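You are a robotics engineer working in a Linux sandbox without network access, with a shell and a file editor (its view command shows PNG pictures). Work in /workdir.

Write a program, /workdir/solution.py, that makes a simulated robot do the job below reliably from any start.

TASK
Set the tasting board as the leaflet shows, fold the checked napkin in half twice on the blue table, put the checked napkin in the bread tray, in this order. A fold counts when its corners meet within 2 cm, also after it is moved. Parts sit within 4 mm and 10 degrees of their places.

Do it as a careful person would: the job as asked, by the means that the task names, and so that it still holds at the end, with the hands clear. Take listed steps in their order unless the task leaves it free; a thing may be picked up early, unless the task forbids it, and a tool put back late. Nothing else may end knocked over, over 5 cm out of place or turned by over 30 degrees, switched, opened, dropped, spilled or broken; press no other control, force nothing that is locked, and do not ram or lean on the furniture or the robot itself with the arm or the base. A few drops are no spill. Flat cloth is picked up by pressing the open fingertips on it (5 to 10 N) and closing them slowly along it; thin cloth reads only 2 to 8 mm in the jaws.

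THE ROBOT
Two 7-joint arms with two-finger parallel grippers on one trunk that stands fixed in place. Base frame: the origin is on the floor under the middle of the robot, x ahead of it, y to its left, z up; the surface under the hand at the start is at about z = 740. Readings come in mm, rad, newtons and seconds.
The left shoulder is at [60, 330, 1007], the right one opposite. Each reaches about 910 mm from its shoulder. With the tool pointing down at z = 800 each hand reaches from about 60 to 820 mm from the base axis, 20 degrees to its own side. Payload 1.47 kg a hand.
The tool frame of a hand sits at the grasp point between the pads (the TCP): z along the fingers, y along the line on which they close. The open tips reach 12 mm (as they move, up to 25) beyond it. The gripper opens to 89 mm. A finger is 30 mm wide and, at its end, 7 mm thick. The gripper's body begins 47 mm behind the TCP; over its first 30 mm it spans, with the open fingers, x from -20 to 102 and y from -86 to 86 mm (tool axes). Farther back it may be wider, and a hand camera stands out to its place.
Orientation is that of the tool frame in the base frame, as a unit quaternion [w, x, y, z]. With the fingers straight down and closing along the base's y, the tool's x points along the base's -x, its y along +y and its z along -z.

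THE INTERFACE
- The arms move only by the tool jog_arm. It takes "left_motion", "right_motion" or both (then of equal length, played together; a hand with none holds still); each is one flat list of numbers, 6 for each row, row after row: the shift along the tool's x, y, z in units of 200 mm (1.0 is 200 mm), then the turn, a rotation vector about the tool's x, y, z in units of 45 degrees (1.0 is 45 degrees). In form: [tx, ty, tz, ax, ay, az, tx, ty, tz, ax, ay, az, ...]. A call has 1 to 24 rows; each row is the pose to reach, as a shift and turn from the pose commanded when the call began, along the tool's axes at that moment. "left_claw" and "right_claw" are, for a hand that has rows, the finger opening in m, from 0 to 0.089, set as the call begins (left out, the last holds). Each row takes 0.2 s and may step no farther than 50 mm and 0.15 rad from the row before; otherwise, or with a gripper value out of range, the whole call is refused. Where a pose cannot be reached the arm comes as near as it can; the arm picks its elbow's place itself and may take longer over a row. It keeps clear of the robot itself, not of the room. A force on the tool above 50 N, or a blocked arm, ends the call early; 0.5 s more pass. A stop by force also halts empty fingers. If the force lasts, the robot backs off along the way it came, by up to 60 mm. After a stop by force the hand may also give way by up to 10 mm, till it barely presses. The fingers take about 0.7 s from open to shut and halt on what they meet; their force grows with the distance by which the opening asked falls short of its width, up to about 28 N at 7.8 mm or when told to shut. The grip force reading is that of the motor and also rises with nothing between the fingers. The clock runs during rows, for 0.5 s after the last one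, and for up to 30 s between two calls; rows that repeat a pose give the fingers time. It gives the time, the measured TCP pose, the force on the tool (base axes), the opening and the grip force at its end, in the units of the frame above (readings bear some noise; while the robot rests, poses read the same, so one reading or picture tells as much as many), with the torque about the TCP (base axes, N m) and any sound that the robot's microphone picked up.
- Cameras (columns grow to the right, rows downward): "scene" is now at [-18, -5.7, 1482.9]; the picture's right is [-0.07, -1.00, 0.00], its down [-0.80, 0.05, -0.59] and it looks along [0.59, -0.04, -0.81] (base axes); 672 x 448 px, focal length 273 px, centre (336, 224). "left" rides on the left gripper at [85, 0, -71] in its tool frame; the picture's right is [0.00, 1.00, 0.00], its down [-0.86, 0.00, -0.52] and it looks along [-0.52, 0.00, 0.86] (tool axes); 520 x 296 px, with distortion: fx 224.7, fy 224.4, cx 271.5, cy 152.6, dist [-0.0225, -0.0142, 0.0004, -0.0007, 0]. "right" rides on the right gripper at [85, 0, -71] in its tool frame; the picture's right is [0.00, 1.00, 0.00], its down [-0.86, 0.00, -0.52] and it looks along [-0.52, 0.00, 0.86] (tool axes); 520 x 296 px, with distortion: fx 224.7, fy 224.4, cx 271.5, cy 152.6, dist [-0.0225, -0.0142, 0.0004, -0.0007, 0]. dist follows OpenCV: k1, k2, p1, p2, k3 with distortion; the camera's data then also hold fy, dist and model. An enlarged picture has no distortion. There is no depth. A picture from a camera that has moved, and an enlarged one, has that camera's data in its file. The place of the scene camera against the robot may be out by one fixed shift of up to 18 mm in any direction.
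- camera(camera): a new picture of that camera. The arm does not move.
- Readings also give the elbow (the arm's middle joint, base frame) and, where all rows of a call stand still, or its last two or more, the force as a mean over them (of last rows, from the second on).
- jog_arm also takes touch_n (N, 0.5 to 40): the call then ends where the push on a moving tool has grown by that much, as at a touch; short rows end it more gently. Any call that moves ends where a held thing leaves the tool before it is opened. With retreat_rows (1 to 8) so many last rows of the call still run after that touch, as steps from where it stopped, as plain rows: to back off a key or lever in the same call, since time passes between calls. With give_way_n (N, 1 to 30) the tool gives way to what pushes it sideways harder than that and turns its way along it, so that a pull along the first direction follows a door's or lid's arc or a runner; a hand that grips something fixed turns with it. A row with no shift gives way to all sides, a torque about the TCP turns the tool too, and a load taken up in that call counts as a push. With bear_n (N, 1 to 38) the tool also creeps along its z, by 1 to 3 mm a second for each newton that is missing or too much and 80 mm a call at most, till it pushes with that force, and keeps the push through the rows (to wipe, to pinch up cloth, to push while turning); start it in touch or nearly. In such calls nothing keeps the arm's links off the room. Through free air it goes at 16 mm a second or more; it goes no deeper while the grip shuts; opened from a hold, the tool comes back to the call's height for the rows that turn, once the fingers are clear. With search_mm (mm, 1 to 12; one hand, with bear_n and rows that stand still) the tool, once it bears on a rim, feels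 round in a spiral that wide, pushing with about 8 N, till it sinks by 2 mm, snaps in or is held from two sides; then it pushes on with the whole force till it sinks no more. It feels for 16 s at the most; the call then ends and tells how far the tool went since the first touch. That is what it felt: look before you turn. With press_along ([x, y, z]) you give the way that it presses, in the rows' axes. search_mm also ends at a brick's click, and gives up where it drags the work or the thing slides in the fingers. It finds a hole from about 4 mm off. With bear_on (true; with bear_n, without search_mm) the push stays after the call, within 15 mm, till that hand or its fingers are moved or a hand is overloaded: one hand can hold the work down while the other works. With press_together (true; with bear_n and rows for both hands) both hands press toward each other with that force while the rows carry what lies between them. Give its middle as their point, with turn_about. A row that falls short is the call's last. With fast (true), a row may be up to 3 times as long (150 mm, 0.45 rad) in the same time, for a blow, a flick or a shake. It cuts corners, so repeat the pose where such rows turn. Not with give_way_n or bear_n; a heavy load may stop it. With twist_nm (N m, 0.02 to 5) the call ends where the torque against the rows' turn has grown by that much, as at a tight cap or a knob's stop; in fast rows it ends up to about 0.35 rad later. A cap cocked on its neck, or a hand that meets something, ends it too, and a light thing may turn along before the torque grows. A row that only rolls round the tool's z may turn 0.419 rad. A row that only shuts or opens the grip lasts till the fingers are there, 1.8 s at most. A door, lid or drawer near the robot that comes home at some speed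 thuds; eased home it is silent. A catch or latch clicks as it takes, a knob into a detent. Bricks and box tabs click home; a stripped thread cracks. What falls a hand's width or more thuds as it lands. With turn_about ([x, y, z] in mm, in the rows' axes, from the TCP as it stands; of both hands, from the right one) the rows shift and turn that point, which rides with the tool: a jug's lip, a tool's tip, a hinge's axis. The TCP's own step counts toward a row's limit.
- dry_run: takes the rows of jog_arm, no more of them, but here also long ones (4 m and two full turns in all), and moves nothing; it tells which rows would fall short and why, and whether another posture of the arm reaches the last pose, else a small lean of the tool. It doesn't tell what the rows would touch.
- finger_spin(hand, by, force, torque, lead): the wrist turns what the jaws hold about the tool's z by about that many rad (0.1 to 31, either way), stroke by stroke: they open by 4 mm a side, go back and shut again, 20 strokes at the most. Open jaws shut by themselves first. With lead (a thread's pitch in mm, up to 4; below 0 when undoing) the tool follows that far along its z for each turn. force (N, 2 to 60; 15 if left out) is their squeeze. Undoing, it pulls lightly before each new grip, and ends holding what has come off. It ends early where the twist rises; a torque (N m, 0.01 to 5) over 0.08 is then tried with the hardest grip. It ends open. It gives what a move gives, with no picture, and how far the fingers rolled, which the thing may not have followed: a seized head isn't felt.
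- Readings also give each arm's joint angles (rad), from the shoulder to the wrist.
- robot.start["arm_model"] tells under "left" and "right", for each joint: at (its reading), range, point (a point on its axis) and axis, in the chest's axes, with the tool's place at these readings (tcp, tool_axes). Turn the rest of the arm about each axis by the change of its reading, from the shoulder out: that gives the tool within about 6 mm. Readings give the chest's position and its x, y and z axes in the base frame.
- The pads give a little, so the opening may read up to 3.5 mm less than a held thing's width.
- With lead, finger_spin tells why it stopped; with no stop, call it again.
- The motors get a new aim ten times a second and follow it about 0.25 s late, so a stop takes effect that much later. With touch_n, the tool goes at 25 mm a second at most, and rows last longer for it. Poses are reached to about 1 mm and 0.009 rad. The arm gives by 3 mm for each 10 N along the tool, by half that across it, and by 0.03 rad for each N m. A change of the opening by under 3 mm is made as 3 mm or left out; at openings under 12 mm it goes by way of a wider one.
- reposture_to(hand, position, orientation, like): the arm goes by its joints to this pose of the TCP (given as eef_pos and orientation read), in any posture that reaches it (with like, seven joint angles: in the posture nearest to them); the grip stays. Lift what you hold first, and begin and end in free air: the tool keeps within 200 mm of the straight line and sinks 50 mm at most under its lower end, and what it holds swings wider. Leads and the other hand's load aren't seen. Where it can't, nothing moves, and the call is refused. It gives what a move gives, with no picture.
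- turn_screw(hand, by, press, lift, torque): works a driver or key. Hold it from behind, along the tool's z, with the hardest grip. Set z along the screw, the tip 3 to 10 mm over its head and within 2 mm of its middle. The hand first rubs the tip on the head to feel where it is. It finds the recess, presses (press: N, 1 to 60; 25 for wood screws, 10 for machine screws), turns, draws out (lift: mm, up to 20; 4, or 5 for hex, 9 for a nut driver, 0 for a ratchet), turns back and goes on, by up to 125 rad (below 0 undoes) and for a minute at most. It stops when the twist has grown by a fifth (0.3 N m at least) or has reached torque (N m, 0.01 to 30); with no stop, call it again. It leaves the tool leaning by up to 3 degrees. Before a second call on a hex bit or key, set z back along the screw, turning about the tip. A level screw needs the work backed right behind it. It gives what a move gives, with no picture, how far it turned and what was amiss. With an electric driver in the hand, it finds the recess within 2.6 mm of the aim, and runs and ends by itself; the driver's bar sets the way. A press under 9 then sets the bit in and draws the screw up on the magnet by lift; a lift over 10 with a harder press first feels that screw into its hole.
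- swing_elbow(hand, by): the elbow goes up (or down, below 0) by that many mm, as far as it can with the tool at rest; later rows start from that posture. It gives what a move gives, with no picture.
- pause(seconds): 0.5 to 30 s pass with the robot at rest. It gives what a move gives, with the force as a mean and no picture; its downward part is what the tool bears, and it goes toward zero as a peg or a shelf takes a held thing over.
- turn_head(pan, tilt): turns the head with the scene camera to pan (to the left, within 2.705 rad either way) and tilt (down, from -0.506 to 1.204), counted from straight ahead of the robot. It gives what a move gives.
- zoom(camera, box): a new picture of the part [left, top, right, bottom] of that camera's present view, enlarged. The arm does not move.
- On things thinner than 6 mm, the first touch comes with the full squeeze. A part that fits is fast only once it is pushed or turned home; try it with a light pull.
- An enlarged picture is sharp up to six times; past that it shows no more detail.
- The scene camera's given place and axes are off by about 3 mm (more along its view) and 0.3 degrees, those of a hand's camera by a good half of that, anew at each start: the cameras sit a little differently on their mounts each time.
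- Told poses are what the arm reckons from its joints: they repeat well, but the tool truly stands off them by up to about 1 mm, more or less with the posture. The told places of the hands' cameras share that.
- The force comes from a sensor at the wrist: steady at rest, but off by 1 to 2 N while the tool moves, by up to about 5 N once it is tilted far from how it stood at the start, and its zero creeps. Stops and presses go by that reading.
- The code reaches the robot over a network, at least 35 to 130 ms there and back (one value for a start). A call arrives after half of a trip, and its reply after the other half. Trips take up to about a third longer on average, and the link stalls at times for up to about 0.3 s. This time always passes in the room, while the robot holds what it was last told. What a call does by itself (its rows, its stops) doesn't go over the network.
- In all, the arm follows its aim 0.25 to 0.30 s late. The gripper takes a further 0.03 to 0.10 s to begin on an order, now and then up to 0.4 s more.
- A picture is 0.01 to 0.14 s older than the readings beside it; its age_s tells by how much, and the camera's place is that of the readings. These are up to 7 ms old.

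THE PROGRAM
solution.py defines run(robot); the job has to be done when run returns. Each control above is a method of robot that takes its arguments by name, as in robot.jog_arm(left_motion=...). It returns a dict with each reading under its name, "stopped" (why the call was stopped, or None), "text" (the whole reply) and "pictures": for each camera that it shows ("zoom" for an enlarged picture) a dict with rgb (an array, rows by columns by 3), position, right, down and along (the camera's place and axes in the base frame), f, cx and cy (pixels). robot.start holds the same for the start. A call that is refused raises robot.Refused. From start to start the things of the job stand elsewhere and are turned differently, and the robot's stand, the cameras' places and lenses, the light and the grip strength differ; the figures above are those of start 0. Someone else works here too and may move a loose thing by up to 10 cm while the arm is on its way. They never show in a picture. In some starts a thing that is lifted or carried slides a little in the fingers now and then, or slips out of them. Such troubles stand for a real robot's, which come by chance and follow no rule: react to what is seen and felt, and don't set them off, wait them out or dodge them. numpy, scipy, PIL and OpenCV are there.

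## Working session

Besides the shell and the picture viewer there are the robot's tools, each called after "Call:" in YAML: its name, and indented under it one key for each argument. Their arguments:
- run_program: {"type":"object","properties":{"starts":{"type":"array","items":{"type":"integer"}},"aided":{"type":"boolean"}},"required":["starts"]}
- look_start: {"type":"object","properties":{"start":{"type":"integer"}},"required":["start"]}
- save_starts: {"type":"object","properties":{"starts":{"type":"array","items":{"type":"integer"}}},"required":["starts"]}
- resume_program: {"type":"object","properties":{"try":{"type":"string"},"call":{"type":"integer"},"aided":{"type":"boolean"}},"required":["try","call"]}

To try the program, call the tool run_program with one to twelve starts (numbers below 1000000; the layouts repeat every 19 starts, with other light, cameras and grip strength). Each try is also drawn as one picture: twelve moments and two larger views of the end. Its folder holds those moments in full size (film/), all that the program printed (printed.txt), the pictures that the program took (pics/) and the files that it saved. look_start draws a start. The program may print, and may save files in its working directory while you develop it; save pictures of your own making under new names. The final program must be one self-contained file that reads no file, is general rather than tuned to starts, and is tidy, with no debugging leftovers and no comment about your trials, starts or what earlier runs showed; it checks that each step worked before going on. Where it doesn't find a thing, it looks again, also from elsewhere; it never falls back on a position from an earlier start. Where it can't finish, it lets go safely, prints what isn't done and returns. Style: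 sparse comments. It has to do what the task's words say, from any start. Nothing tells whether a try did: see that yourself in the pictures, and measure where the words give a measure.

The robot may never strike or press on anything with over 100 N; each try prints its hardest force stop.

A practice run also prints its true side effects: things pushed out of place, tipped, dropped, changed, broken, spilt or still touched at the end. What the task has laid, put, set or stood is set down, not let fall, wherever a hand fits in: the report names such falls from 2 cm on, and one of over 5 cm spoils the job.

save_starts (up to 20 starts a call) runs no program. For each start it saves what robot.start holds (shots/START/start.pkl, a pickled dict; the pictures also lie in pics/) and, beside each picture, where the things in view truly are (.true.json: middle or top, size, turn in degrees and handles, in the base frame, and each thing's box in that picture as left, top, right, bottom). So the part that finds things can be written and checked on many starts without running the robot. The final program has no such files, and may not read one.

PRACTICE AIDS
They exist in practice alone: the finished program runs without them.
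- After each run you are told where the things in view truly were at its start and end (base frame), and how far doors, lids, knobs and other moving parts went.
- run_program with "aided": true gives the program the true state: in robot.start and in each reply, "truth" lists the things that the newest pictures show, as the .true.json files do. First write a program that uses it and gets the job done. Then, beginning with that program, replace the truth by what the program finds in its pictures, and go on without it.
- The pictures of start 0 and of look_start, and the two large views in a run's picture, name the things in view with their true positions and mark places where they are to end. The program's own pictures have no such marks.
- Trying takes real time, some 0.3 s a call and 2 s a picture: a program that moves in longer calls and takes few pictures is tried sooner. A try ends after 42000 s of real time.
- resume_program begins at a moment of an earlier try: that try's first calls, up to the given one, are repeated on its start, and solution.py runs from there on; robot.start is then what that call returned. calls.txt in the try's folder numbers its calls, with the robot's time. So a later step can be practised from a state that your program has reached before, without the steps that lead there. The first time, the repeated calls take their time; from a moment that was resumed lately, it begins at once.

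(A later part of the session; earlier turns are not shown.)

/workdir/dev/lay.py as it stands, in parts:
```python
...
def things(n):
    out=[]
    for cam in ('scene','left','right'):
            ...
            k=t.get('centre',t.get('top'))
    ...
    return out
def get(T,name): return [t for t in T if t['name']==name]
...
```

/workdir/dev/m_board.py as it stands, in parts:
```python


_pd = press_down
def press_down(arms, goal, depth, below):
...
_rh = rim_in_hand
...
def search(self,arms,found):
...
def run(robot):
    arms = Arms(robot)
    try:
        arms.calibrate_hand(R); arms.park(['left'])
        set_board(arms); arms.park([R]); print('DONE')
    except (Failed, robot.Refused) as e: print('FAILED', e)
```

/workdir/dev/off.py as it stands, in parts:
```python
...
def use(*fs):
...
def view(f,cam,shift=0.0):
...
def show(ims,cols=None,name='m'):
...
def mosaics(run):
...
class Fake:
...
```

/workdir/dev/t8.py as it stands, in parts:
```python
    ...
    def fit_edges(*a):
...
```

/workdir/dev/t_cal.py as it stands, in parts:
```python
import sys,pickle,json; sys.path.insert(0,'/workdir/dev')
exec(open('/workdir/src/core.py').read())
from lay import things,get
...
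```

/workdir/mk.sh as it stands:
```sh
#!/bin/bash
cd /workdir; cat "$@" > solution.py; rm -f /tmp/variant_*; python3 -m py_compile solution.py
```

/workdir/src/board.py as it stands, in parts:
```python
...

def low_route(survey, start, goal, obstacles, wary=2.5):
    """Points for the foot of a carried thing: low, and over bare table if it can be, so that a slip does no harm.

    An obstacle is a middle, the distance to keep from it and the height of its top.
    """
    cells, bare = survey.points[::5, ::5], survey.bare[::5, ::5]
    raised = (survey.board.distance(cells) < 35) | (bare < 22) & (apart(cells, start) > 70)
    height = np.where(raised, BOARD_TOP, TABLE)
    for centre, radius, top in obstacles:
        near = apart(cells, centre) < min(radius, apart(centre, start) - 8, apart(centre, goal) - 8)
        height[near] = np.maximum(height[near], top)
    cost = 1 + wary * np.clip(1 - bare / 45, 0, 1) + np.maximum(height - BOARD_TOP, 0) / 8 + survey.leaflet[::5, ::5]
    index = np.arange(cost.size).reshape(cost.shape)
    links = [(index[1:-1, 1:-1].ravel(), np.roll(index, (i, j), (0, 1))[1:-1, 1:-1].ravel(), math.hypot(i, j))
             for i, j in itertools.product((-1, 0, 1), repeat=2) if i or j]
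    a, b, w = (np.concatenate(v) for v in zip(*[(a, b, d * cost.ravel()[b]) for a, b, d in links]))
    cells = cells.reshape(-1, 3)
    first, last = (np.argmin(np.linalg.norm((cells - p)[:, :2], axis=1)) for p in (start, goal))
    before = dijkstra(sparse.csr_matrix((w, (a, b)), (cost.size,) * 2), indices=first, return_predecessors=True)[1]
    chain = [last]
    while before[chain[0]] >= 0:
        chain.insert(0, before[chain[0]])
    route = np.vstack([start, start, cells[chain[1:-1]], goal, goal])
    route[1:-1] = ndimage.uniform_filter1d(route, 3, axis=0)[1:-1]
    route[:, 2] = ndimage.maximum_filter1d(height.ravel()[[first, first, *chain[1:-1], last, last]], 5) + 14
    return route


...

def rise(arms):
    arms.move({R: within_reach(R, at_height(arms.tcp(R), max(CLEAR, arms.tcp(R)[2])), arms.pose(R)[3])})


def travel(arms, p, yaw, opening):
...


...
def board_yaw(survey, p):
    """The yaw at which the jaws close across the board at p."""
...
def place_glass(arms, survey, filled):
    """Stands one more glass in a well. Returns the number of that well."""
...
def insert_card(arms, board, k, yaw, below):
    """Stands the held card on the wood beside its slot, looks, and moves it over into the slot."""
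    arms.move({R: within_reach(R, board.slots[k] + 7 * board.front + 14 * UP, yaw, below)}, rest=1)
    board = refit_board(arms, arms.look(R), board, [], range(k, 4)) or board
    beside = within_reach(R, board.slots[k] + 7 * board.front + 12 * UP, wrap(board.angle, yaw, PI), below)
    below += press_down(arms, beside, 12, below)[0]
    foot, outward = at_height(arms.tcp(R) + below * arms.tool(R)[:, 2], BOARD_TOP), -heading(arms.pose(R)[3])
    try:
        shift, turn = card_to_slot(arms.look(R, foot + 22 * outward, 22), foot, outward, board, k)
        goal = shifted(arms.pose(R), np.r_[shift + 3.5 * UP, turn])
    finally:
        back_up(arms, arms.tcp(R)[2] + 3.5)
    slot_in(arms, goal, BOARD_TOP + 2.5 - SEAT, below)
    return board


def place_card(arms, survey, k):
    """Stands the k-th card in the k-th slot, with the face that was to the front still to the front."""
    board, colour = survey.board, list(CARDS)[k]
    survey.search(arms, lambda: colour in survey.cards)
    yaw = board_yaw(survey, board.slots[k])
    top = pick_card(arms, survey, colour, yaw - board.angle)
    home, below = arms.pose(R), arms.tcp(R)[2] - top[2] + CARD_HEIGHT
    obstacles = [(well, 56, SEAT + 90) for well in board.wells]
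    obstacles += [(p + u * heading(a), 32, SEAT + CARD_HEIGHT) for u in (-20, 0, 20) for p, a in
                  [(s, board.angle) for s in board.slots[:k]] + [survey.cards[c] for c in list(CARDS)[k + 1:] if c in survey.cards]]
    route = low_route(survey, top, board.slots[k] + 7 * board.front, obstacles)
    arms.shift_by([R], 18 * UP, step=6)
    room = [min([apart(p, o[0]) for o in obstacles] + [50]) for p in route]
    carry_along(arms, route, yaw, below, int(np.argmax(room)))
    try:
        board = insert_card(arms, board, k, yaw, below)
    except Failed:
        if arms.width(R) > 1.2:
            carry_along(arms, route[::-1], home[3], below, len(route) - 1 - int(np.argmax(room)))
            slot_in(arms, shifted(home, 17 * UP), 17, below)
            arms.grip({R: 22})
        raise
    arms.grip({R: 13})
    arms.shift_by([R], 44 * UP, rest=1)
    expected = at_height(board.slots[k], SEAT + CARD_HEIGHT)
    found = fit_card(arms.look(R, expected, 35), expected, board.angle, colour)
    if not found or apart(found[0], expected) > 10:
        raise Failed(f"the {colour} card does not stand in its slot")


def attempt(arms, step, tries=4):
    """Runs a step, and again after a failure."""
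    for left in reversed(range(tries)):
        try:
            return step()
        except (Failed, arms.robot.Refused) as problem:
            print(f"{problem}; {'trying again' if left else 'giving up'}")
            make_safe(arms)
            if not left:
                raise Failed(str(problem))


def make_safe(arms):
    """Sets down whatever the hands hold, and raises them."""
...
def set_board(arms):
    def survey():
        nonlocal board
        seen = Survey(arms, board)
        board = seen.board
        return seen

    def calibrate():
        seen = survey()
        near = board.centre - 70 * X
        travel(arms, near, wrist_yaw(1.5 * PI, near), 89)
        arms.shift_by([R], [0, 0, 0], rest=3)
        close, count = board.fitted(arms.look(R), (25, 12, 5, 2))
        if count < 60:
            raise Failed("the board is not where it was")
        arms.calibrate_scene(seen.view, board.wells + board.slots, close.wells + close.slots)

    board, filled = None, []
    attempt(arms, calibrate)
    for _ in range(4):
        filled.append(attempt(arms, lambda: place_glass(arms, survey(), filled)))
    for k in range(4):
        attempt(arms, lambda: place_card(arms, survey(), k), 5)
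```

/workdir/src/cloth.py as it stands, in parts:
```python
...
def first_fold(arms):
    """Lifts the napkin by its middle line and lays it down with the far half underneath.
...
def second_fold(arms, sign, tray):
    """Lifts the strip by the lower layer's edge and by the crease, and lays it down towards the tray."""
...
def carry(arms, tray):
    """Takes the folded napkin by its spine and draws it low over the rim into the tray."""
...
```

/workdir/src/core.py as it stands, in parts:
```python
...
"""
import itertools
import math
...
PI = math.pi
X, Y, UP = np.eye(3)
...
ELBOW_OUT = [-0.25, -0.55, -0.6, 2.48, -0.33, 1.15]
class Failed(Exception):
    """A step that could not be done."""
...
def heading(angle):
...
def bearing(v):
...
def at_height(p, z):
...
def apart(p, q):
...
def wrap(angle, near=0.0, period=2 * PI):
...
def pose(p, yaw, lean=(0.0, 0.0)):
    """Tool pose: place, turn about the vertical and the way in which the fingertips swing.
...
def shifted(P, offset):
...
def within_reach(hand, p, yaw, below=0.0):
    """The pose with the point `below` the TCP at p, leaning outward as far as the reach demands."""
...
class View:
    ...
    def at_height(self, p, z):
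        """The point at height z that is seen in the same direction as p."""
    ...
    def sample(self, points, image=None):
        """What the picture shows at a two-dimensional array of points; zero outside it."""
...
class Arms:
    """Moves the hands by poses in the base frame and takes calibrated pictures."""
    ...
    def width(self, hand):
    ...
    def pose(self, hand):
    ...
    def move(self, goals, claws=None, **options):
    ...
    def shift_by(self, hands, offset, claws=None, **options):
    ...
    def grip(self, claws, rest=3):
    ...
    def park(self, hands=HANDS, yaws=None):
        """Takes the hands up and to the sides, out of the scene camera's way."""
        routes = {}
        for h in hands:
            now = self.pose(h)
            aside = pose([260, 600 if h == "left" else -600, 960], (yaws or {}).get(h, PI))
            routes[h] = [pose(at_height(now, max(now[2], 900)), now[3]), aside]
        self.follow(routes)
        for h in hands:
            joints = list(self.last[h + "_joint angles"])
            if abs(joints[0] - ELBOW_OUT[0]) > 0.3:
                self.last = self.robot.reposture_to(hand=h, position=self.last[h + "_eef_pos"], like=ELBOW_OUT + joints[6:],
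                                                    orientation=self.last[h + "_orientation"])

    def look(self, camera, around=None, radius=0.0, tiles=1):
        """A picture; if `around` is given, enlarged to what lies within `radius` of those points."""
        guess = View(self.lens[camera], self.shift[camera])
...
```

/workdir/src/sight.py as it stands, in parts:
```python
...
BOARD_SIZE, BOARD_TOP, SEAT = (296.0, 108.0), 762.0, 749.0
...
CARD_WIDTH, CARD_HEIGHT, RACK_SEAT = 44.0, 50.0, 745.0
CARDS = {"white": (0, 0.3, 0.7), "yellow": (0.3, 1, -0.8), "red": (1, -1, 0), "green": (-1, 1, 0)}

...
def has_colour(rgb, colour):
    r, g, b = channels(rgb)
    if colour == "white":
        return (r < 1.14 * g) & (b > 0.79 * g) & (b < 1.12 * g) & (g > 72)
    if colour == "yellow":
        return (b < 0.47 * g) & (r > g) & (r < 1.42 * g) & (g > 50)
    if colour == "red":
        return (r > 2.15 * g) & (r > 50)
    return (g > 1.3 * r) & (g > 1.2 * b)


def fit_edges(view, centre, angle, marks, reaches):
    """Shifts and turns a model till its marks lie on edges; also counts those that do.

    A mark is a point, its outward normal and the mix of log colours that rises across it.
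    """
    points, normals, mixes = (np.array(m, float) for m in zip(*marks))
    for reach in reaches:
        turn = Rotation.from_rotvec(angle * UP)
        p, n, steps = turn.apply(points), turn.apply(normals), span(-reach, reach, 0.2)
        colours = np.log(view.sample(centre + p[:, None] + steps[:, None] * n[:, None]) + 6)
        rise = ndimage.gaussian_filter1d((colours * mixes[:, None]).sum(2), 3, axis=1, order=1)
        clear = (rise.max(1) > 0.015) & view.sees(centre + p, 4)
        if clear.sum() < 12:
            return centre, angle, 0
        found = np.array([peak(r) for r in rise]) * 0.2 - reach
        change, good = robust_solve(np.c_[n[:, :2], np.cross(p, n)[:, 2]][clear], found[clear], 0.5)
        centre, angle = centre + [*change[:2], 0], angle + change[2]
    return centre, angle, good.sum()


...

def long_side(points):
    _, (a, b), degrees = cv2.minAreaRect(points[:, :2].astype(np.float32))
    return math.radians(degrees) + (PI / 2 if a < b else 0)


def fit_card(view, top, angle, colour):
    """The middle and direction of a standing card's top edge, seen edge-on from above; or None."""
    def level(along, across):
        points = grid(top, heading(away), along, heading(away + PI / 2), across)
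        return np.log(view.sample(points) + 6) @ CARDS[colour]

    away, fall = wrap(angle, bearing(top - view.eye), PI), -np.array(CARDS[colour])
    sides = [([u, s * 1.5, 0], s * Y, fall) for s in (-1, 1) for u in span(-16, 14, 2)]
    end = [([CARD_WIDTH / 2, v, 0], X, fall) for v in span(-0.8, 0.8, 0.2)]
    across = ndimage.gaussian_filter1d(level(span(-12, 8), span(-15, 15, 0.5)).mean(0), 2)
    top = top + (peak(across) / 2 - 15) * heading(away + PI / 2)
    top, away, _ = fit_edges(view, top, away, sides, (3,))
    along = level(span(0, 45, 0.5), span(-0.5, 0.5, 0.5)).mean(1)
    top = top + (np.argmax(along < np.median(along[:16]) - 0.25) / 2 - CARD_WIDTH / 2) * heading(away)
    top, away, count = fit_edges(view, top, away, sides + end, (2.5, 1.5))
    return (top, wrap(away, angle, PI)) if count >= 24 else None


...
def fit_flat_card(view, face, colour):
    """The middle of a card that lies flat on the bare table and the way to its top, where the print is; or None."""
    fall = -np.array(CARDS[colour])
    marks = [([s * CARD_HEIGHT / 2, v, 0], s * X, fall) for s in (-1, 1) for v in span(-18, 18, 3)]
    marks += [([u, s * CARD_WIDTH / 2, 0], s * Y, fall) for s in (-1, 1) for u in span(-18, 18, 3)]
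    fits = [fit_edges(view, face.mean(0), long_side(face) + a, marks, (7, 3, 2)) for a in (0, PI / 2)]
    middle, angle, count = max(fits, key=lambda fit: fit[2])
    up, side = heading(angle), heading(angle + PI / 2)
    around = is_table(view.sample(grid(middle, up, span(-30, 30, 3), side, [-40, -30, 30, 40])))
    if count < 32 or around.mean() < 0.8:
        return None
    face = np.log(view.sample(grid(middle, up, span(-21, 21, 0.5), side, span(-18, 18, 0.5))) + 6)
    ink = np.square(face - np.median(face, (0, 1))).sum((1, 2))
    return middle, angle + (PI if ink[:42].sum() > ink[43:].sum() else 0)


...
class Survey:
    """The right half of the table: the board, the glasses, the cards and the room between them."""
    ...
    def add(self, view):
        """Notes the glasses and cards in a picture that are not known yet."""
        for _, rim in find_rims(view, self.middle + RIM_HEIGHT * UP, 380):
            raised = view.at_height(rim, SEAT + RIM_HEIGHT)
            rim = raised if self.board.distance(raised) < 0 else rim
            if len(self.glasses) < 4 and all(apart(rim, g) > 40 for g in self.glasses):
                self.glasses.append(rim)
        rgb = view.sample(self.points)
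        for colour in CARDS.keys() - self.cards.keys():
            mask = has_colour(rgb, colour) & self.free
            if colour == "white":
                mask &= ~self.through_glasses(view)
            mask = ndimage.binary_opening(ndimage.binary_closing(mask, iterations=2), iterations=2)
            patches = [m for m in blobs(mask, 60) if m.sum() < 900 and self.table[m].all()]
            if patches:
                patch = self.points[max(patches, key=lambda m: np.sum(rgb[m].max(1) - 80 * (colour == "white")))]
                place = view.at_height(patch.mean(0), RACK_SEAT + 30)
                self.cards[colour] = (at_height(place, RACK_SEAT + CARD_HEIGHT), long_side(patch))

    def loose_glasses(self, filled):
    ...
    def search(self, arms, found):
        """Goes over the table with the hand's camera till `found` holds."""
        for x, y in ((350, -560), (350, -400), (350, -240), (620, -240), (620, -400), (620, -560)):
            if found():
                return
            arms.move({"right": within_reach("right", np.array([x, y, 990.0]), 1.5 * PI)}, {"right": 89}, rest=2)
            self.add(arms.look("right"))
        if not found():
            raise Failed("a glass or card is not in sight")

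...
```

View /workdir/pics/m.png

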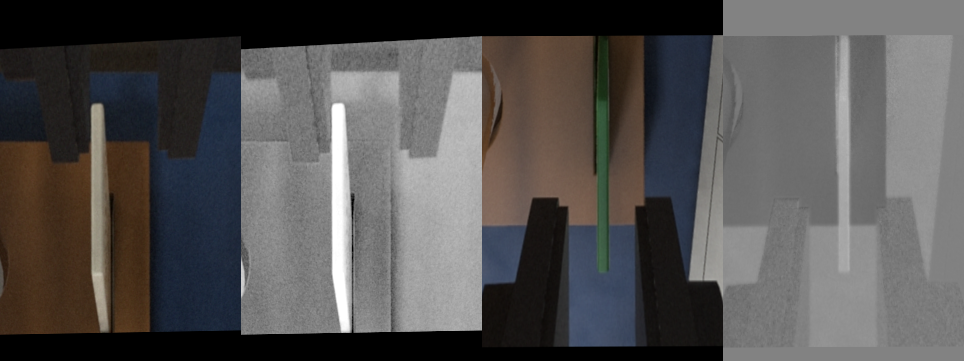

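```bash
cd /workdir && python3 - <<'E'
import re
s=open('src/sight.py').read()
s=s.replace('"green": (-1, 1, 0)}','"green": (-0.75, 1, -0.25)}')
s=s.replace('def fit_edges(view, centre, angle, marks, reaches):','def fit_edges(view, centre, angle, marks, reaches, play=0.5):')
s=s.replace('[clear], found[clear], 0.5)\n        centre, angle = centre + [*change','[clear], found[clear], play)\n        centre, angle = centre + [*change')
s=s.replace('sides, (3,))','sides, (3,), 1.2)').replace('sides + end, (2.5, 1.5))','sides + end, (2.5, 2), 1.2)')
s=s.replace('''def long_side(points):
    _, (a, b), degrees = cv2.minAreaRect(points[:, :2].astype(np.float32))
    return math.radians(degrees) + (PI / 2 if a < b else 0)
''','''def standing_card(view, patch):
    """The middle and direction of the top edge of an upright card that covers these points of the table."""
    top = RACK_SEAT + CARD_HEIGHT
    middle = view.at_height(patch.mean(0), top - 17)
    upright = view.at_height(middle + 17 * UP, patch[0, 2]) - view.at_height(middle - 17 * UP, patch[0, 2])
    spread = 12 * np.cov(patch[:, :2].T) - np.outer(upright[:2], upright[:2])
    return at_height(middle, top), bearing(np.linalg.eigh(spread)[1][:, 1])
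''')
s=s.replace('''    fits = [fit_edges(view, face.mean(0), long_side(face) + a, marks, (7, 3, 2)) for a in (0, PI / 2)]
''','''    turn = math.radians(cv2.minAreaRect(face[:, :2].astype(np.float32))[2])
    fits = [fit_edges(view, face.mean(0), turn + a, marks, (7, 3, 2)) for a in (0, PI / 2)]
''')
s=s.replace('''                place = view.at_height(patch.mean(0), RACK_SEAT + 30)
                self.cards[colour] = (at_height(place, RACK_SEAT + CARD_HEIGHT), long_side(patch))
''','''                self.cards[colour] = standing_card(view, patch)
''')
open('src/sight.py','w').write(s)
E
python3 dev/t8.py | grep -v "^   ("
cat > dev/t9.py <<'E'
import sys; sys.path.insert(0,'/workdir/dev')
from off import *
from lay import things,get
use('core','cloth','sight')
np.set_printoptions(precision=0,suppress=True)
for run in sys.argv[1:]:
    n=int(run.split('start')[1])%19; T=things(n); B=get(T,'beer tasting board')[0]
    M=mosaics(run); S=Survey(Fake(M[0])); cards=[t for t in T if 'card' in t['name'] and 'rack' not in t['name']]
    out=[]
    for c,(top,a) in S.cards.items():
        t=min(cards,key=lambda t:apart(top-S.board.centre+B['centre'],t['centre'])); out.append((c[0],(top-S.board.centre+B['centre']-t['centre'])[:2].astype(int).tolist(),round(math.degrees(wrap(a-math.radians(t['yaw']),0,PI)))))
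    print(run,out)
E
python3 dev/t9.py $(ls runs | grep -E '^0(59|60|63)')
```

```text
[ 758.5 -464.8  853.3] [ 0.1 -0.  -1. ]
(array([ 754.7, -462.2,  799. ]), np.float64(-1.5947191233414217))
[ 635.6 -236.1  847.1] [-0.  0. -1.]
(array([ 634.4, -235. ,  799. ]), np.float64(1.471722744549111))
[ 760. -465.  762.] 1.5707963267948966
(array([ 754.7, -462.2,  799. ]), np.float64(1.546929542569476))
[ 634.3 -235.9  762. ] 1.4835298641951802
(array([ 634.4, -235. ,  799. ]), np.float64(1.471690860024892))
059_start0 [('r', [0, -7], -19), ('g', [-2, 1], 6), ('w', [-2, -4], 3), ('y', [-2, 1], 4)]
059_start13 [('r', [-5, 1], 6), ('g', [-5, 2], 5), ('w', [-5, 1], 4), ('y', [-4, -4], -19)]
059_start6 [('r', [-1, 2], 0), ('g', [-1, 2], 5), ('w', [-1, 2], 4), ('y', [-2, 3], 0)]
060_start0 [('r', [0, -6], -18), ('g', [-2, 2], 4), ('w', [-2, -2], 3), ('y', [-2, 1], 4)]
060_start13 [('r', [-5, 1], 6), ('g', [-5, 2], 5), ('w', [-5, 1], 4), ('y', [-4, -4], -19)]
060_start3 [('r', [-1, -5], -6), ('g', [0, -3], -7), ('w', [-4, 0], 3), ('y', [-5, 3], 2)]
063_start0 [('r', [0, -6], -18), ('g', [-2, 2], 4), ('w', [-2, -2], 3), ('y', [-2, 1], 4)]
063_start12 [('r', [-3, 2], 3), ('g', [-2, 2], 2), ('w', [-2, 2], 5), ('y', [-3, 3], 2)]
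063_start13 [('r', [-5, 1], 5), ('g', [-5, 2], 5), ('w', [-5, 1], 4), ('y', [-3, -4], -19)]
063_start9 [('r', [-3, 0], 5), ('w', [-3, 0], 3), ('y', [-4, 2], 1)]
```

```bash
cd /workdir && cat > dev/t10.py <<'E'
import sys; sys.path.insert(0,'/workdir/dev')
from off import *
use('core','cloth','sight')
M=mosaics(sys.argv[1]); v=M[int(sys.argv[2])]; S=Survey(Fake(v)); rgb=v.sample(S.points)
show([i[::-1,::-1] for i in (rgb*1.4,np.dstack([S.free,S.table,S.leaflet>0])*255,np.dstack([has_colour(rgb,c) for c in ('red','green','white')])*255)])
i=((np.array([285,-252])-S.points[0,0,:2])/2).astype(int); print(rgb[i[0]-4:i[0]+6:2,i[1]].round())
E
python3 dev/t10.py 063_start9 0
```

```text
[[65. 79. 44.]
 [41. 78. 44.]
 [52. 98. 52.]
 [40. 52. 73.]
 [45. 59. 81.]]
```

View /workdir/pics/m.png

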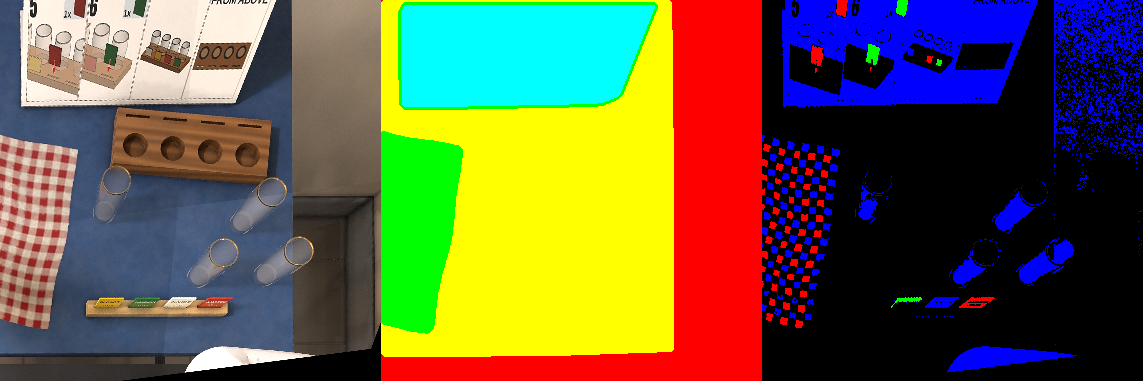

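```bash
cd /workdir && python3 - <<'E'
s=open('src/sight.py').read()
s=s.replace('return (g > 1.3 * r) & (g > 1.2 * b)','return (g > 1.1 * r) & (g > 1.2 * b)')
open('src/sight.py','w').write(s)

s=open('src/core.py').read()
s=s.replace('''            if abs(joints[0] - ELBOW_OUT[0]) > 0.3:
                self.last = self.robot.reposture_to(hand=h, position=self.last[h + "_eef_pos"], like=ELBOW_OUT + joints[6:],
                                                    orientation=self.last[h + "_orientation"])
''','''            if abs(joints[0] - ELBOW_OUT[0]) > 0.3:
                with contextlib.suppress(self.robot.Refused):
                    self.last = self.robot.reposture_to(hand=h, position=self.last[h + "_eef_pos"],
                                                        orientation=self.last[h + "_orientation"],
                                                        like=ELBOW_OUT + joints[6:])
''').replace('import itertools','import contextlib\nimport itertools')
open('src/core.py','w').write(s)

s=open('src/board.py').read()
s=s.replace('def low_route(survey, start, goal, obstacles, wary=2.5):','def low_route(survey, start, goal, obstacles, wary=2.5, own=70):')
s=s.replace('''    An obstacle is a middle, the distance to keep from it and the height of its top.
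''','''    An obstacle is a middle, the distance to keep from it and the height of its top.
    What the survey shows within `own` of the start is the thing itself.
''')
s=s.replace('(bare < 22) & (apart(cells, start) > 70)','(bare < 26) & (apart(cells, start) >= own)')
s=s.replace('route = low_route(survey, top, board.slots[k] + 7 * board.front, obstacles)','route = low_route(survey, top, board.slots[k] + 7 * board.front, obstacles, own=0)')

s=s.replace('''    below += press_down(arms, beside, 12, below)[0]
    foot,''','''    slid = press_down(arms, beside, 12, below)[0]
    if abs(slid) > 2:
        arms.grip({R: 12})
        arms.grip({R: 0})
    below += slid
    foot,''')

s=s.replace('''def place_card(arms, survey, k):
    """Stands the k-th card in the k-th slot, with the face that was to the front still to the front."""
    board, colour = survey.board, list(CARDS)[k]
    survey.search(arms, lambda: colour in survey.cards)
    yaw = board_yaw(survey, board.slots[k])
''','''def look_at_slot(arms, board, k):
    """The top edge of the card in the k-th slot, or None, and whether it is home; the hand is over that slot."""
    top = at_height(board.slots[k], SEAT + CARD_HEIGHT)
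    arms.move({R: within_reach(R, top + 48 * UP, arms.pose(R)[3])}, rest=1)
    found = fit_card(arms.look(R, top, 35), top, board.angle, list(CARDS)[k])
    return found, bool(found) and abs((found[0] - top) @ board.along) < 5 and apart(found[0], top) < 10


def place_card(arms, survey, k, again):
    """Stands the k-th card in the k-th slot, with the face that was to the front still to the front."""
    board, colour = survey.board, list(CARDS)[k]
    yaw = board_yaw(survey, board.slots[k])
    if again:
        travel(arms, board.slots[k], yaw, 22)
        found, home = look_at_slot(arms, board, k)
        if home:
            return
        if found and apart(found[0], board.slots[k]) < 15:
            survey.cards[colour] = found
    survey.search(arms, lambda: colour in survey.cards)
''')
s=s.replace('''    arms.shift_by([R], 44 * UP, rest=1)
    expected = at_height(board.slots[k], SEAT + CARD_HEIGHT)
    found = fit_card(arms.look(R, expected, 35), expected, board.angle, colour)
    if not found or apart(found[0], expected) > 10:
''','''    if not look_at_slot(arms, board, k)[1]:
''')
s=s.replace('''    """Runs a step, and again after a failure."""
    for left in reversed(range(tries)):
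        try:
            return step()
        except (Failed, arms.robot.Refused) as problem:
            print(f"{problem}; {'trying again' if left else 'giving up'}")
            make_safe(arms)
            if not left:
                raise Failed(str(problem))
''','''    """Runs a step, and again after a failure; the step is told how often it has failed."""
    for failures in range(tries):
        try:
            return step(failures)
        except (Failed, arms.robot.Refused) as problem:
            make_safe(arms)
            if failures == tries - 1:
                raise Failed(str(problem))
            print(f"{problem}; trying again")
''')
s=s.replace('def calibrate():','def calibrate(_):').replace('lambda: place_glass(','lambda _: place_glass(').replace('lambda: place_card(arms, survey(), k), 5)','lambda failures: place_card(arms, survey(), k, failures), 5)')
s=s.replace('''        for x, y in ((350''','''        for x, y in ((350''')
open('src/board.py','w').write(s)

s=open('src/sight.py').read()
s=s.replace('''            arms.move({"right": within_reach("right", np.array([x, y, 990.0]), 1.5 * PI)}, {"right": 89}, rest=2)
''','''            rise(arms)
            arms.move({"right": within_reach("right", np.array([x, y, 990.0]), 1.5 * PI)}, {"right": 89}, rest=2)
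''')
open('src/sight.py','w').write(s)
E
cat > dev/logged.py <<'E'


class Logged:
    def __init__(s, robot):
        s.r = robot; s.f = open('log.txt', 'w'); s.n = 0; s.start = robot.start; s.Refused = robot.Refused
    def __getattr__(s, k):
        fn = getattr(s.r, k)
        def call(**a):
            import sys
            fr = sys._getframe(1); names = []
            while fr and len(names) < 4 and fr.f_code.co_name != 'run':
                if fr.f_code.co_name not in ('play', 'follow', 'move', 'shift_by', '<lambda>', 'attempt', '<listcomp>', '<dictcomp>'): names.append(fr.f_code.co_name)
                fr = fr.f_back
            r = fn(**a); s.n += 1
            t = f"{s.n} {k[:6]} {'<'.join(names)}"
            for h in ('left', 'right'):
                if h + '_motion' in a:
                    t += f" | {h[0]} {np.round(r[h+'_eef_pos'],1).tolist()} F{np.round(r[h+'_wrist_force'],1).tolist()} w{r[h+'_width']}"
            if r.get('stopped'): t += ' STOP ' + r['stopped'][:70]
            s.f.write(t + '\n'); s.f.flush()
            return r
        return call
E
sed -i 's/arms = Arms(robot)/arms = Arms(Logged(robot))/' dev/m_board.py; sed -i 's/^_pd = press_down/_pd = press_down/' dev/m_board.py
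./mk.sh src/core.py src/cloth.py src/sight.py src/board.py dev/logged.py dev/m_board.py
```

```text
(no output)
```

Call:
run_program:
  starts: [9,12,13,1,2,4]

```text
start 9: the program ran to its end; ended at 392 s after 285 calls; force stops 0; side effects: none; picture: runs/064_start9/film.png
truly, at the start (base frame, mm): beer tasting board middle [585.0, -340.0, 751.0], turned 85.0 degrees; tasting glass middle [462.0, -175.0, 784.0], turned 168.0 degrees; wheat beer card middle [270.0, -308.0, 770.0], turned -90.0 degrees; tasting glass middle [337.0, -490.0, 784.0], turned -4.0 degrees; pale beer card middle [270.0, -176.0, 770.0], turned -90.0 degrees; tasting glass middle [335.0, -360.0, 784.0], turned 42.0 degrees; amber beer card middle [270.0, -374.0, 770.0], turned -90.0 degrees; tasting glass middle [440.0, -444.0, 784.0], turned 89.0 degrees; hoppy beer card middle [270.0, -242.0, 770.0], turned -90.0 degrees; checked napkin middle [441.0, 81.0, 740.0], its own corners [[286.0, 294.0, 741.0], [233.0, -65.0, 741.0], [588.0, -124.0, 741.0], [641.0, 235.0, 741.0]], 100% lying open; blue table top [545.0, 70.0, 740.0], turned -90.0 degrees; bread tray top [476.0, 452.0, 745.0], turned -82.0 degrees; leaflet middle [770.0, -222.0, 873.0], turned -89.0 degrees
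truly, at the end (base frame, mm): beer tasting board middle [585.0, -340.0, 751.0], turned 85.0 degrees; tasting glass middle [579.0, -231.0, 793.0], turned 167.0 degrees; wheat beer card middle [615.0, -451.0, 774.0], turned 85.0 degrees; tasting glass middle [571.0, -302.0, 793.0], turned -4.0 degrees; pale beer card middle [622.0, -378.0, 774.0], turned 85.0 degrees; tasting glass middle [565.0, -374.0, 793.0], turned 41.0 degrees; amber beer card middle [629.0, -307.0, 774.0], turned 85.0 degrees; tasting glass middle [559.0, -445.0, 793.0], turned 89.0 degrees; hoppy beer card middle [635.0, -236.0, 774.0], turned 85.0 degrees; checked napkin middle [441.0, 81.0, 740.0], its own corners [[286.0, 294.0, 741.0], [233.0, -65.0, 741.0], [588.0, -124.0, 741.0], [641.0, 235.0, 741.0]], 100% lying open; blue table top [545.0, 70.0, 740.0], turned -90.0 degrees; bread tray top [476.0, 452.0, 745.0], turned -82.0 degrees; bread tray middle [476.0, 452.0, 755.0], turned -82.0 degrees
.....[3.2 0,16]......DONE

start 12: the program ran to its end; ended at 543 s after 383 calls; force stops 0; side effects: none; picture: runs/064_start12/film.png
truly, at the start (base frame, mm): beer tasting board middle [602.0, -334.0, 751.0], turned 88.0 degrees; tasting glass middle [427.0, -155.0, 784.0], turned 2.0 degrees; wheat beer card middle [320.0, -308.0, 770.0], turned -90.0 degrees; tasting glass middle [471.0, -327.0, 784.0], turned 115.0 degrees; pale beer card middle [320.0, -176.0, 770.0], turned -90.0 degrees; tasting glass middle [422.0, -235.0, 784.0], turned -71.0 degrees; amber beer card middle [320.0, -374.0, 770.0], turned -90.0 degrees; tasting glass middle [437.0, -491.0, 784.0], turned 147.0 degrees; hoppy beer card middle [320.0, -242.0, 770.0], turned -90.0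 degrees; checked napkin middle [449.0, 94.0, 740.0], its own corners [[266.0, 283.0, 741.0], [263.0, -79.0, 741.0], [623.0, -89.0, 741.0], [626.0, 274.0, 741.0]], 100% lying open; blue table top [595.0, 70.0, 740.0], turned -90.0 degrees; bread tray top [488.0, 428.0, 745.0], turned -92.0 degrees
truly, at the end (base frame, mm): beer tasting board middle [602.0, -334.0, 751.0], turned 88.0 degrees; tasting glass middle [583.0, -369.0, 793.0], turned 2.0 degrees; wheat beer card middle [638.0, -444.0, 774.0], turned 88.0 degrees; tasting glass middle [586.0, -296.0, 793.0], turned 114.0 degrees; pale beer card middle [641.0, -372.0, 774.0], turned 88.0 degrees; tasting glass middle [589.0, -225.0, 793.0], turned -71.0 degrees; amber beer card middle [644.0, -299.0, 774.0], turned 87.0 degrees; tasting glass middle [580.0, -440.0, 793.0], turned 148.0 degrees; hoppy beer card middle [647.0, -228.0, 774.0], turned 88.0 degrees; checked napkin middle [449.0, 94.0, 740.0], its own corners [[266.0, 283.0, 741.0], [263.0, -79.0, 741.0], [623.0, -89.0, 741.0], [626.0, 274.0, 741.0]], 100% lying open; blue table top [595.0, 70.0, 740.0], turned -90.0 degrees; bread tray top [488.0, 428.0, 745.0], turned -92.0 degrees; bread tray middle [488.0, 428.0, 755.0], turned -92.0 degrees
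..........an arm was stopped: stopped in row 10 (right hand): the held thing left the tool; the commanded pose is now the measured one; trying again
face [ 392. -220.] 2052 358
face [ 480. -299.] 2072 90
an arm was stopped: stopped in row 6 (right hand): the held thing left the tool; the commanded pose is now the measured one; trying again
[5.1 -14,-0].DONE

start 13: the program ran to its end; ended at 443 s after 312 calls; force stops 0; side effects: none; picture: runs/064_start13/film.png
truly, at the start (base frame, mm): beer tasting board middle [720.0, -357.0, 751.0], turned 90.0 degrees; tasting glass middle [601.0, -241.0, 784.0], turned 94.0 degrees; wheat beer card middle [420.0, -308.0, 770.0], turned -90.0 degrees; tasting glass middle [556.0, -419.0, 784.0], turned 150.0 degrees; pale beer card middle [420.0, -175.0, 770.0], turned -90.0 degrees; tasting glass middle [369.0, -139.0, 784.0], turned 109.0 degrees; amber beer card middle [420.0, -374.0, 770.0], turned -90.0 degrees; tasting glass middle [541.0, -335.0, 784.0], turned 166.0 degrees; hoppy beer card middle [420.0, -242.0, 770.0], turned -90.0 degrees; checked napkin middle [585.0, 50.0, 740.0], its own corners [[402.0, 240.0, 741.0], [399.0, -123.0, 741.0], [759.0, -133.0, 741.0], [762.0, 230.0, 741.0]], 100% lying open; blue table top [695.0, 70.0, 740.0], turned -90.0 degrees; bread tray top [612.0, 435.0, 745.0], turned -103.0 degrees
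truly, at the end (base frame, mm): beer tasting board middle [719.0, -357.0, 751.0], turned 90.0 degrees; tasting glass middle [702.0, -248.0, 793.0], turned 94.0 degrees; wheat beer card middle [758.0, -465.0, 774.0], turned 90.0 degrees; tasting glass middle [704.0, -393.0, 793.0], turned 151.0 degrees; pale beer card middle [760.0, -392.0, 774.0], turned 90.0 degrees; tasting glass middle [703.0, -464.0, 793.0], turned 106.0 degrees; amber beer card middle [760.0, -322.0, 774.0], turned 90.0 degrees; tasting glass middle [704.0, -320.0, 793.0], turned 166.0 degrees; hoppy beer card middle [759.0, -248.0, 774.0], turned 90.0 degrees; checked napkin middle [585.0, 50.0, 740.0], its own corners [[402.0, 240.0, 741.0], [399.0, -123.0, 741.0], [759.0, -133.0, 741.0], [762.0, 230.0, 741.0]], 100% lying open; blue table top [695.0, 70.0, 740.0], turned -90.0 degrees; bread tray top [612.0, 435.0, 745.0], turned -103.0 degrees; bread tray middle [612.0, 435.0, 755.0], turned -103.0 degrees
.....[2.1 -70,8]the white card does not stand in its slot; trying again
...[5.2 30,-4][5.3 -10,-3][5.0 -10,-14][4.9 19,-22]..DONE

start 1: the program ran to its end; ended at 546 s after 404 calls; force stops 0; side effects: none; picture: runs/064_start1/film.png
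truly, at the start (base frame, mm): beer tasting board middle [581.0, -243.0, 751.0], turned -89.0 degrees; tasting glass middle [434.0, -136.0, 784.0], turned -58.0 degrees; wheat beer card middle [270.0, -308.0, 770.0], turned -90.0 degrees; tasting glass middle [343.0, -161.0, 784.0], turned 49.0 degrees; pale beer card middle [270.0, -176.0, 770.0], turned -90.0 degrees; tasting glass middle [436.0, -263.0, 784.0], turned 97.0 degrees; amber beer card middle [270.0, -374.0, 770.0], turned -90.0 degrees; tasting glass middle [471.0, -399.0, 784.0], turned -46.0 degrees; hoppy beer card middle [270.0, -242.0, 770.0], turned -90.0 degrees; checked napkin middle [396.0, 107.0, 740.0], its own corners [[216.0, 299.0, 741.0], [207.0, -63.0, 741.0], [567.0, -79.0, 741.0], [576.0, 284.0, 741.0]], 100% lying open; blue table top [545.0, 70.0, 740.0], turned -90.0 degrees; bread tray top [434.0, 472.0, 745.0], turned -92.0 degrees; leaflet middle [784.0, -199.0, 873.0], turned -92.0 degrees; bread tray middle [434.0, 472.0, 755.0], turned -92.0 degrees
truly, at the end (base frame, mm): beer tasting board middle [583.0, -243.0, 751.0], turned -89.0 degrees; tasting glass middle [598.0, -134.0, 793.0], turned -58.0 degrees; wheat beer card middle [541.0, -135.0, 774.0], turned -89.0 degrees; tasting glass middle [600.0, -206.0, 793.0], turned 49.0 degrees; pale beer card middle [543.0, -208.0, 774.0], turned -89.0 degrees; tasting glass middle [600.0, -277.0, 793.0], turned 97.0 degrees; amber beer card middle [543.0, -279.0, 774.0], turned 91.0 degrees; tasting glass middle [601.0, -351.0, 793.0], turned -53.0 degrees; hoppy beer card middle [545.0, -351.0, 774.0], turned -89.0 degrees; checked napkin middle [396.0, 107.0, 740.0], its own corners [[216.0, 299.0, 741.0], [207.0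, -63.0, 741.0], [567.0, -79.0, 741.0], [576.0, 284.0, 741.0]], 100% lying open; blue table top [545.0, 70.0, 740.0], turned -90.0 degrees; bread tray top [434.0, 472.0, 745.0], turned -92.0 degrees; bread tray middle [434.0, 472.0, 755.0], turned -92.0 degrees
an arm was stopped: stopped in row 9 (right hand): the held thing left the tool; the commanded pose is now the measured one; trying again
........an arm was stopped: stopped in row 10 (right hand): the held thing left the tool; the commanded pose is now the measured one; trying again
face [ 354. -317.] 1311 None
face [ 447. -301.] 1807 355
face [ 439. -300.] 1817 90
an arm was stopped: stopped in row 3 (right hand): the held thing left the tool; the commanded pose is now the measured one; trying again
[5.0 -15,16]..[4.6 0,26]DONE

start 2: the program ran to its end; ended at 364 s after 294 calls; force stops 0; side effects: none; picture: runs/064_start2/film.png
truly, at the start (base frame, mm): beer tasting board middle [658.0, -468.0, 751.0], turned -83.0 degrees; tasting glass middle [503.0, -350.0, 784.0], turned -160.0 degrees; wheat beer card middle [370.0, -458.0, 770.0], turned -90.0 degrees; tasting glass middle [437.0, -478.0, 784.0], turned 7.0 degrees; pale beer card middle [370.0, -326.0, 770.0], turned -90.0 degrees; tasting glass middle [297.0, -544.0, 784.0], turned 68.0 degrees; amber beer card middle [370.0, -524.0, 770.0], turned -90.0 degrees; tasting glass middle [490.0, -584.0, 784.0], turned -143.0 degrees; hoppy beer card middle [370.0, -392.0, 770.0], turned -90.0 degrees; checked napkin middle [557.0, -44.0, 740.0], its own corners [[376.0, 147.0, 741.0], [369.0, -215.0, 741.0], [729.0, -229.0, 741.0], [735.0, 134.0, 742.0]], 100% lying open; blue table top [645.0, -80.0, 740.0],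 turned -90.0 degrees; bread tray top [636.0, 301.0, 745.0], turned -116.0 degrees
truly, at the end (base frame, mm): beer tasting board middle [660.0, -468.0, 751.0], turned -84.0 degrees; tasting glass middle [665.0, -358.0, 793.0], turned -160.0 degrees; wheat beer card middle [609.0, -364.0, 774.0], turned -84.0 degrees; tasting glass middle [673.0, -429.0, 793.0], turned 7.0 degrees; pale beer card middle [617.0, -436.0, 774.0], turned -84.0 degrees; tasting glass middle [681.0, -501.0, 793.0], turned 68.0 degrees; amber beer card middle [625.0, -508.0, 774.0], turned -84.0 degrees; tasting glass middle [689.0, -574.0, 793.0], turned -143.0 degrees; hoppy beer card middle [633.0, -579.0, 774.0], turned -84.0 degrees; checked napkin middle [557.0, -44.0, 740.0], its own corners [[376.0, 147.0, 741.0], [369.0, -215.0, 741.0], [729.0, -229.0, 741.0], [735.0, 134.0, 742.0]], 100% lying open; blue table top [645.0, -80.0, 740.0], turned -90.0 degrees; bread tray top [636.0, 301.0, 745.0], turned -116.0 degrees; domed lid middle [530.0, 785.0, 748.0], turned -90.0 degrees; strawberry tiramisu cup middle [530.0, 875.0, 770.0], turned -50.0 degrees
nofit [5.5 28,0][5.4 -16,-8]............DONE

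start 4: the program ran to its end; ended at 383 s after 306 calls; force stops 0; side effects: none; picture: runs/064_start4/film.png
truly, at the start (base frame, mm): beer tasting board middle [598.0, -326.0, 751.0], turned -107.0 degrees; tasting glass middle [364.0, -201.0, 784.0], turned -99.0 degrees; wheat beer card middle [320.0, -358.0, 770.0], turned -90.0 degrees; tasting glass middle [454.0, -187.0, 784.0], turned -111.0 degrees; pale beer card middle [320.0, -226.0, 770.0], turned -90.0 degrees; tasting glass middle [405.0, -360.0, 784.0], turned 149.0 degrees; amber beer card middle [320.0, -424.0, 770.0], turned -90.0 degrees; tasting glass middle [523.0, -531.0, 784.0], turned 93.0 degrees; hoppy beer card middle [320.0, -292.0, 770.0], turned -90.0 degrees; checked napkin middle [475.0, 45.0, 740.0], its own corners [[291.0, 234.0, 741.0], [290.0, -129.0, 741.0], [650.0, -138.0, 741.0], [651.0, 226.0, 741.0]], 100% lying open; blue table top [595.0, 20.0, 740.0], turned -90.0 degrees; bread tray top [501.0, 438.0, 745.0], turned -75.0 degrees; leaflet middle [839.0, -322.0, 873.0], turned -91.0 degrees
truly, at the end (base frame, mm): beer tasting board middle [601.0, -326.0, 751.0], turned -106.0 degrees; tasting glass middle [628.0, -296.0, 793.0], turned -80.0 degrees; wheat beer card middle [594.0, -211.0, 774.0], turned -106.0 degrees; tasting glass middle [648.0, -227.0, 793.0], turned -111.0 degrees; pale beer card middle [573.0, -280.0, 774.0], turned -106.0 degrees; tasting glass middle [608.0, -366.0, 793.0], turned 150.0 degrees; amber beer card middle [553.0, -349.0, 774.0], turned -106.0 degrees; tasting glass middle [587.0, -434.0, 793.0], turned 93.0 degrees; hoppy beer card middle [533.0, -418.0, 774.0], turned -106.0 degrees; checked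 napkin middle [475.0, 45.0, 740.0], its own corners [[291.0, 234.0, 741.0], [290.0, -129.0, 741.0], [650.0, -138.0, 741.0], [651.0, 226.0, 741.0]], 100% lying open; blue table top [595.0, 20.0, 740.0], turned -90.0 degrees; bread tray top [501.0, 438.0, 745.0], turned -75.0 degrees; bread tray middle [501.0, 438.0, 755.0], turned -75.0 degrees; domed lid middle [480.0, 885.0, 748.0], turned -90.0 degrees
...[2.8 11,26]....[11.5 -6,9][11.6 -1,-23].....DONE
```

```bash
cd /workdir && for s in 12 1; do echo == $s; grep -B4 -A2 "left the tool" runs/064_start$s/log.txt | cut -c1-170; done; echo; grep -n "look_at_slot" runs/064_start13/log.txt | cut -c1-150 | head -5
```

```text
== 12
263 jog_ar pick_card<place_card<set_board | r [320.4, -241.9, 803.3] F[-0.4, 0.1, 0.6] w22.0
264 jog_ar grip<pick_card<place_card<set_board | r [320.5, -241.8, 803.4] F[-0.4, 0.1, 0.5] w2.8
265 jog_ar place_card<set_board | r [321.3, -241.9, 821.1] F[-0.5, -0.2, 0.0] w2.8
266 jog_ar carry_along<place_card<set_board | r [320.1, -242.4, 834.2] F[-0.5, 0.1, 0.0] w2.8
267 jog_ar carry_along<place_card<set_board | r [387.1, -210.9, 818.9] F[-0.4, -0.1, 0.2] w0.0 STOP stopped in row 10 (right hand): the held thing left the tool; the comm
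268 jog_ar make_safe<set_board | l [259.7, 599.6, 959.5] F[0.1, -0.2, -0.2] w88.8
269 jog_ar make_safe<set_board | r [386.7, -211.0, 914.9] F[-0.9, -0.3, -0.1] w0.0
--
329 jog_ar pick_card<place_card<set_board | r [479.9, -298.0, 798.0] F[-0.1, -0.3, 0.3] w22.0
330 jog_ar grip<pick_card<place_card<set_board | r [480.0, -298.0, 798.1] F[-0.2, -0.6, 0.4] w2.8
331 jog_ar place_card<set_board | r [479.6, -298.1, 815.7] F[0.0, -0.2, 0.1] w2.8
332 jog_ar carry_along<place_card<set_board | r [500.6, -199.8, 812.2] F[0.0, -0.6, 0.3] w2.8
333 jog_ar carry_along<place_card<set_board | r [522.3, -158.6, 833.5] F[-0.5, -0.5, 0.4] w0.0 STOP stopped in row 6 (right hand): the held thing left the tool; the comma
334 jog_ar make_safe<set_board | l [259.7, 599.6, 959.5] F[0.4, 0.5, -0.4] w88.8
335 jog_ar make_safe<set_board | r [522.5, -158.4, 915.5] F[-0.2, -0.1, 0.0] w0.0
== 1
26 camera look<place_glass<set_board
27 jog_ar carry_along<place_glass<set_board | r [471.8, -401.4, 835.1] F[0.1, 0.4, -0.8] w51.4
28 jog_ar place_glass<set_board | r [471.7, -401.4, 834.9] F[0.2, 0.2, -0.9] w51.4
29 camera look<place_glass<set_board
30 jog_ar carry_along<place_glass<set_board | r [520.9, -352.7, 857.4] F[0.0, -0.1, 0.1] w42.0 STOP stopped in row 9 (right hand): the held thing left the tool; the comma
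31 jog_ar make_safe<set_board | l [260.4, 599.9, 960.1] F[0.1, 0.1, 0.1] w88.9
32 jog_ar make_safe<set_board | r [520.4, -352.4, 914.2] F[-0.4, -0.1, 0.2] w42.0
--
236 jog_ar settle<pick_card<place_card<set_board | r [271.9, -373.3, 830.9] F[-0.2, 0.2, 0.0] w22.0
237 jog_ar pick_card<place_card<set_board | r [270.4, -373.9, 803.4] F[-0.3, 0.5, 0.1] w22.0
238 jog_ar grip<pick_card<place_card<set_board | r [270.3, -374.0, 803.4] F[-0.6, 0.4, 0.0] w2.8
239 jog_ar place_card<set_board | r [270.3, -373.4, 821.2] F[-0.2, 0.3, 0.3] w2.8
240 jog_ar carry_along<place_card<set_board | r [333.3, -358.3, 828.8] F[0.2, 0.6, 0.4] w0.0 STOP stopped in row 10 (right hand): the held thing left the tool; the comm
241 jog_ar make_safe<set_board | l [260.4, 599.9, 960.1] F[0.0, -0.1, 0.0] w88.9
242 jog_ar make_safe<set_board | r [333.4, -358.2, 914.9] F[-0.3, 0.7, 0.2] w0.0
--
309 jog_ar settle<pick_card<place_card<set_board | r [440.7, -297.9, 826.2] F[-0.4, 0.0, 0.1] w22.0
310 jog_ar settle<pick_card<place_card<set_board | r [440.7, -297.9, 826.3] F[-0.5, -0.2, 0.1] w22.0
311 jog_ar pick_card<place_card<set_board | r [440.8, -298.7, 797.8] F[-0.5, 0.0, 0.3] w22.0
312 jog_ar grip<pick_card<place_card<set_board | r [440.7, -298.6, 797.8] F[-0.4, -0.1, 0.5] w2.8
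313 jog_ar place_card<set_board | r [440.4, -298.2, 815.2] F[-0.7, 0.2, 0.2] w0.0 STOP stopped in row 3 (right hand): the held thing left the tool; the comma
314 jog_ar make_safe<set_board | l [260.4, 599.9, 960.1] F[-0.2, 0.2, -0.4] w88.9 STOP stopped in row 1 (right hand): the held thing left the tool; the comma
315 jog_ar make_safe<set_board | r [441.0, -297.9, 914.9] F[-0.6, 0.4, 0.1] w0.0
316 jog_ar park<__init__<survey<set_board | r [260.3, -599.7, 960.9] F[-0.6, 0.2, 0.1] w0.0

159:159 jog_ar look_at_slot<place_card<set_board | r [759.8, -465.3, 842.4] F[0.1, -0.5, -0.1] w12.9
160:160 zoom look<look_at_slot<place_card<set_board
171:171 jog_ar look_at_slot<place_card<set_board | r [758.7, -465.4, 846.6] F[0.4, -0.6, -0.2] w21.8
172:172 zoom look<look_at_slot<place_card<set_board
213:213 jog_ar look_at_slot<place_card<set_board | r [759.8, -393.8, 845.4] F[-0.1, -0.7, -0.1] w12.9
```

```bash
cd /workdir && python3 - <<'E'
s=open('src/board.py').read()
s=s.replace('''    arms.move({R: within_reach(R, top + 48 * UP, arms.pose(R)[3])}, rest=1)
    found = fit_card''','''    arms.move({R: within_reach(R, top + 48 * UP, arms.pose(R)[3])})
    arms.grip({R: 22}, rest=1)
    found = fit_card''')
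open('src/board.py','w').write(s)
E
cat > dev/m_cloth.py <<'E'


def variant(n):
    import os
    k=0
    while True:
        try: os.close(os.open(f'/tmp/variant_{k}',os.O_CREAT|os.O_EXCL)); return k%n
        except FileExistsError: k+=1
def truth(robot,name):
    for t in robot.camera(camera='scene')['truth']:
        if t['name']==name: return t
def report(robot,tag):
    C=np.array(truth(robot,'checked napkin')['own_corners']); m=C.mean(0)
    print(tag,'x',(C-m)[:,0].round().astype(int),'y',(C-m)[:,1].round().astype(int),'z',(C[:,2]-741).astype(int),'SPREAD',round(max(np.linalg.norm(p-q) for p in C for q in C))); return C
_pinch=pinch
def pinch(arms,goals,*a,**k):
    r=_pinch(arms,goals,*a,**k); print('pinch',[arms.width(h) for h,g in goals.items()],end=' ')
    if a[0]==66:
        arms.look('right'); arms.look('left'); arms.move({h:shifted(P,55*UP) for h,P in r.items()},rest=1); arms.look('right'); arms.look('left')
    return r
def run(robot):
    robot=Logged(robot); arms=Arms(robot)
    try:
        arms.park(yaws={'left':1.5*PI,'right':1.5*PI})
        t=truth(robot,'bread tray'); tray=(np.array(t['top'],float),heading(wrap(math.radians(t['yaw']),PI/2,PI/2)))
        sign=first_fold(arms)
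        C=np.array(truth(robot,'checked napkin')['own_corners']); print('top-lower',(C[0]-C[3])[:2],(C[1]-C[2])[:2])
        second_fold(arms,sign,tray); report(robot,'fold2')
        carry(arms,tray); arms.park(['left']); C=report(robot,'tray'); d=C.mean(0)-tray[0]; print('corner in tray',round(d@tray[1]),round(d@np.cross(tray[1],UP)))
        arms.look('scene',tray[0],150)
    except (Failed,robot.Refused) as e: print('FAILED',e)
E
./mk.sh src/core.py src/cloth.py dev/logged.py dev/m_cloth.py
```

```text
(no output)
```

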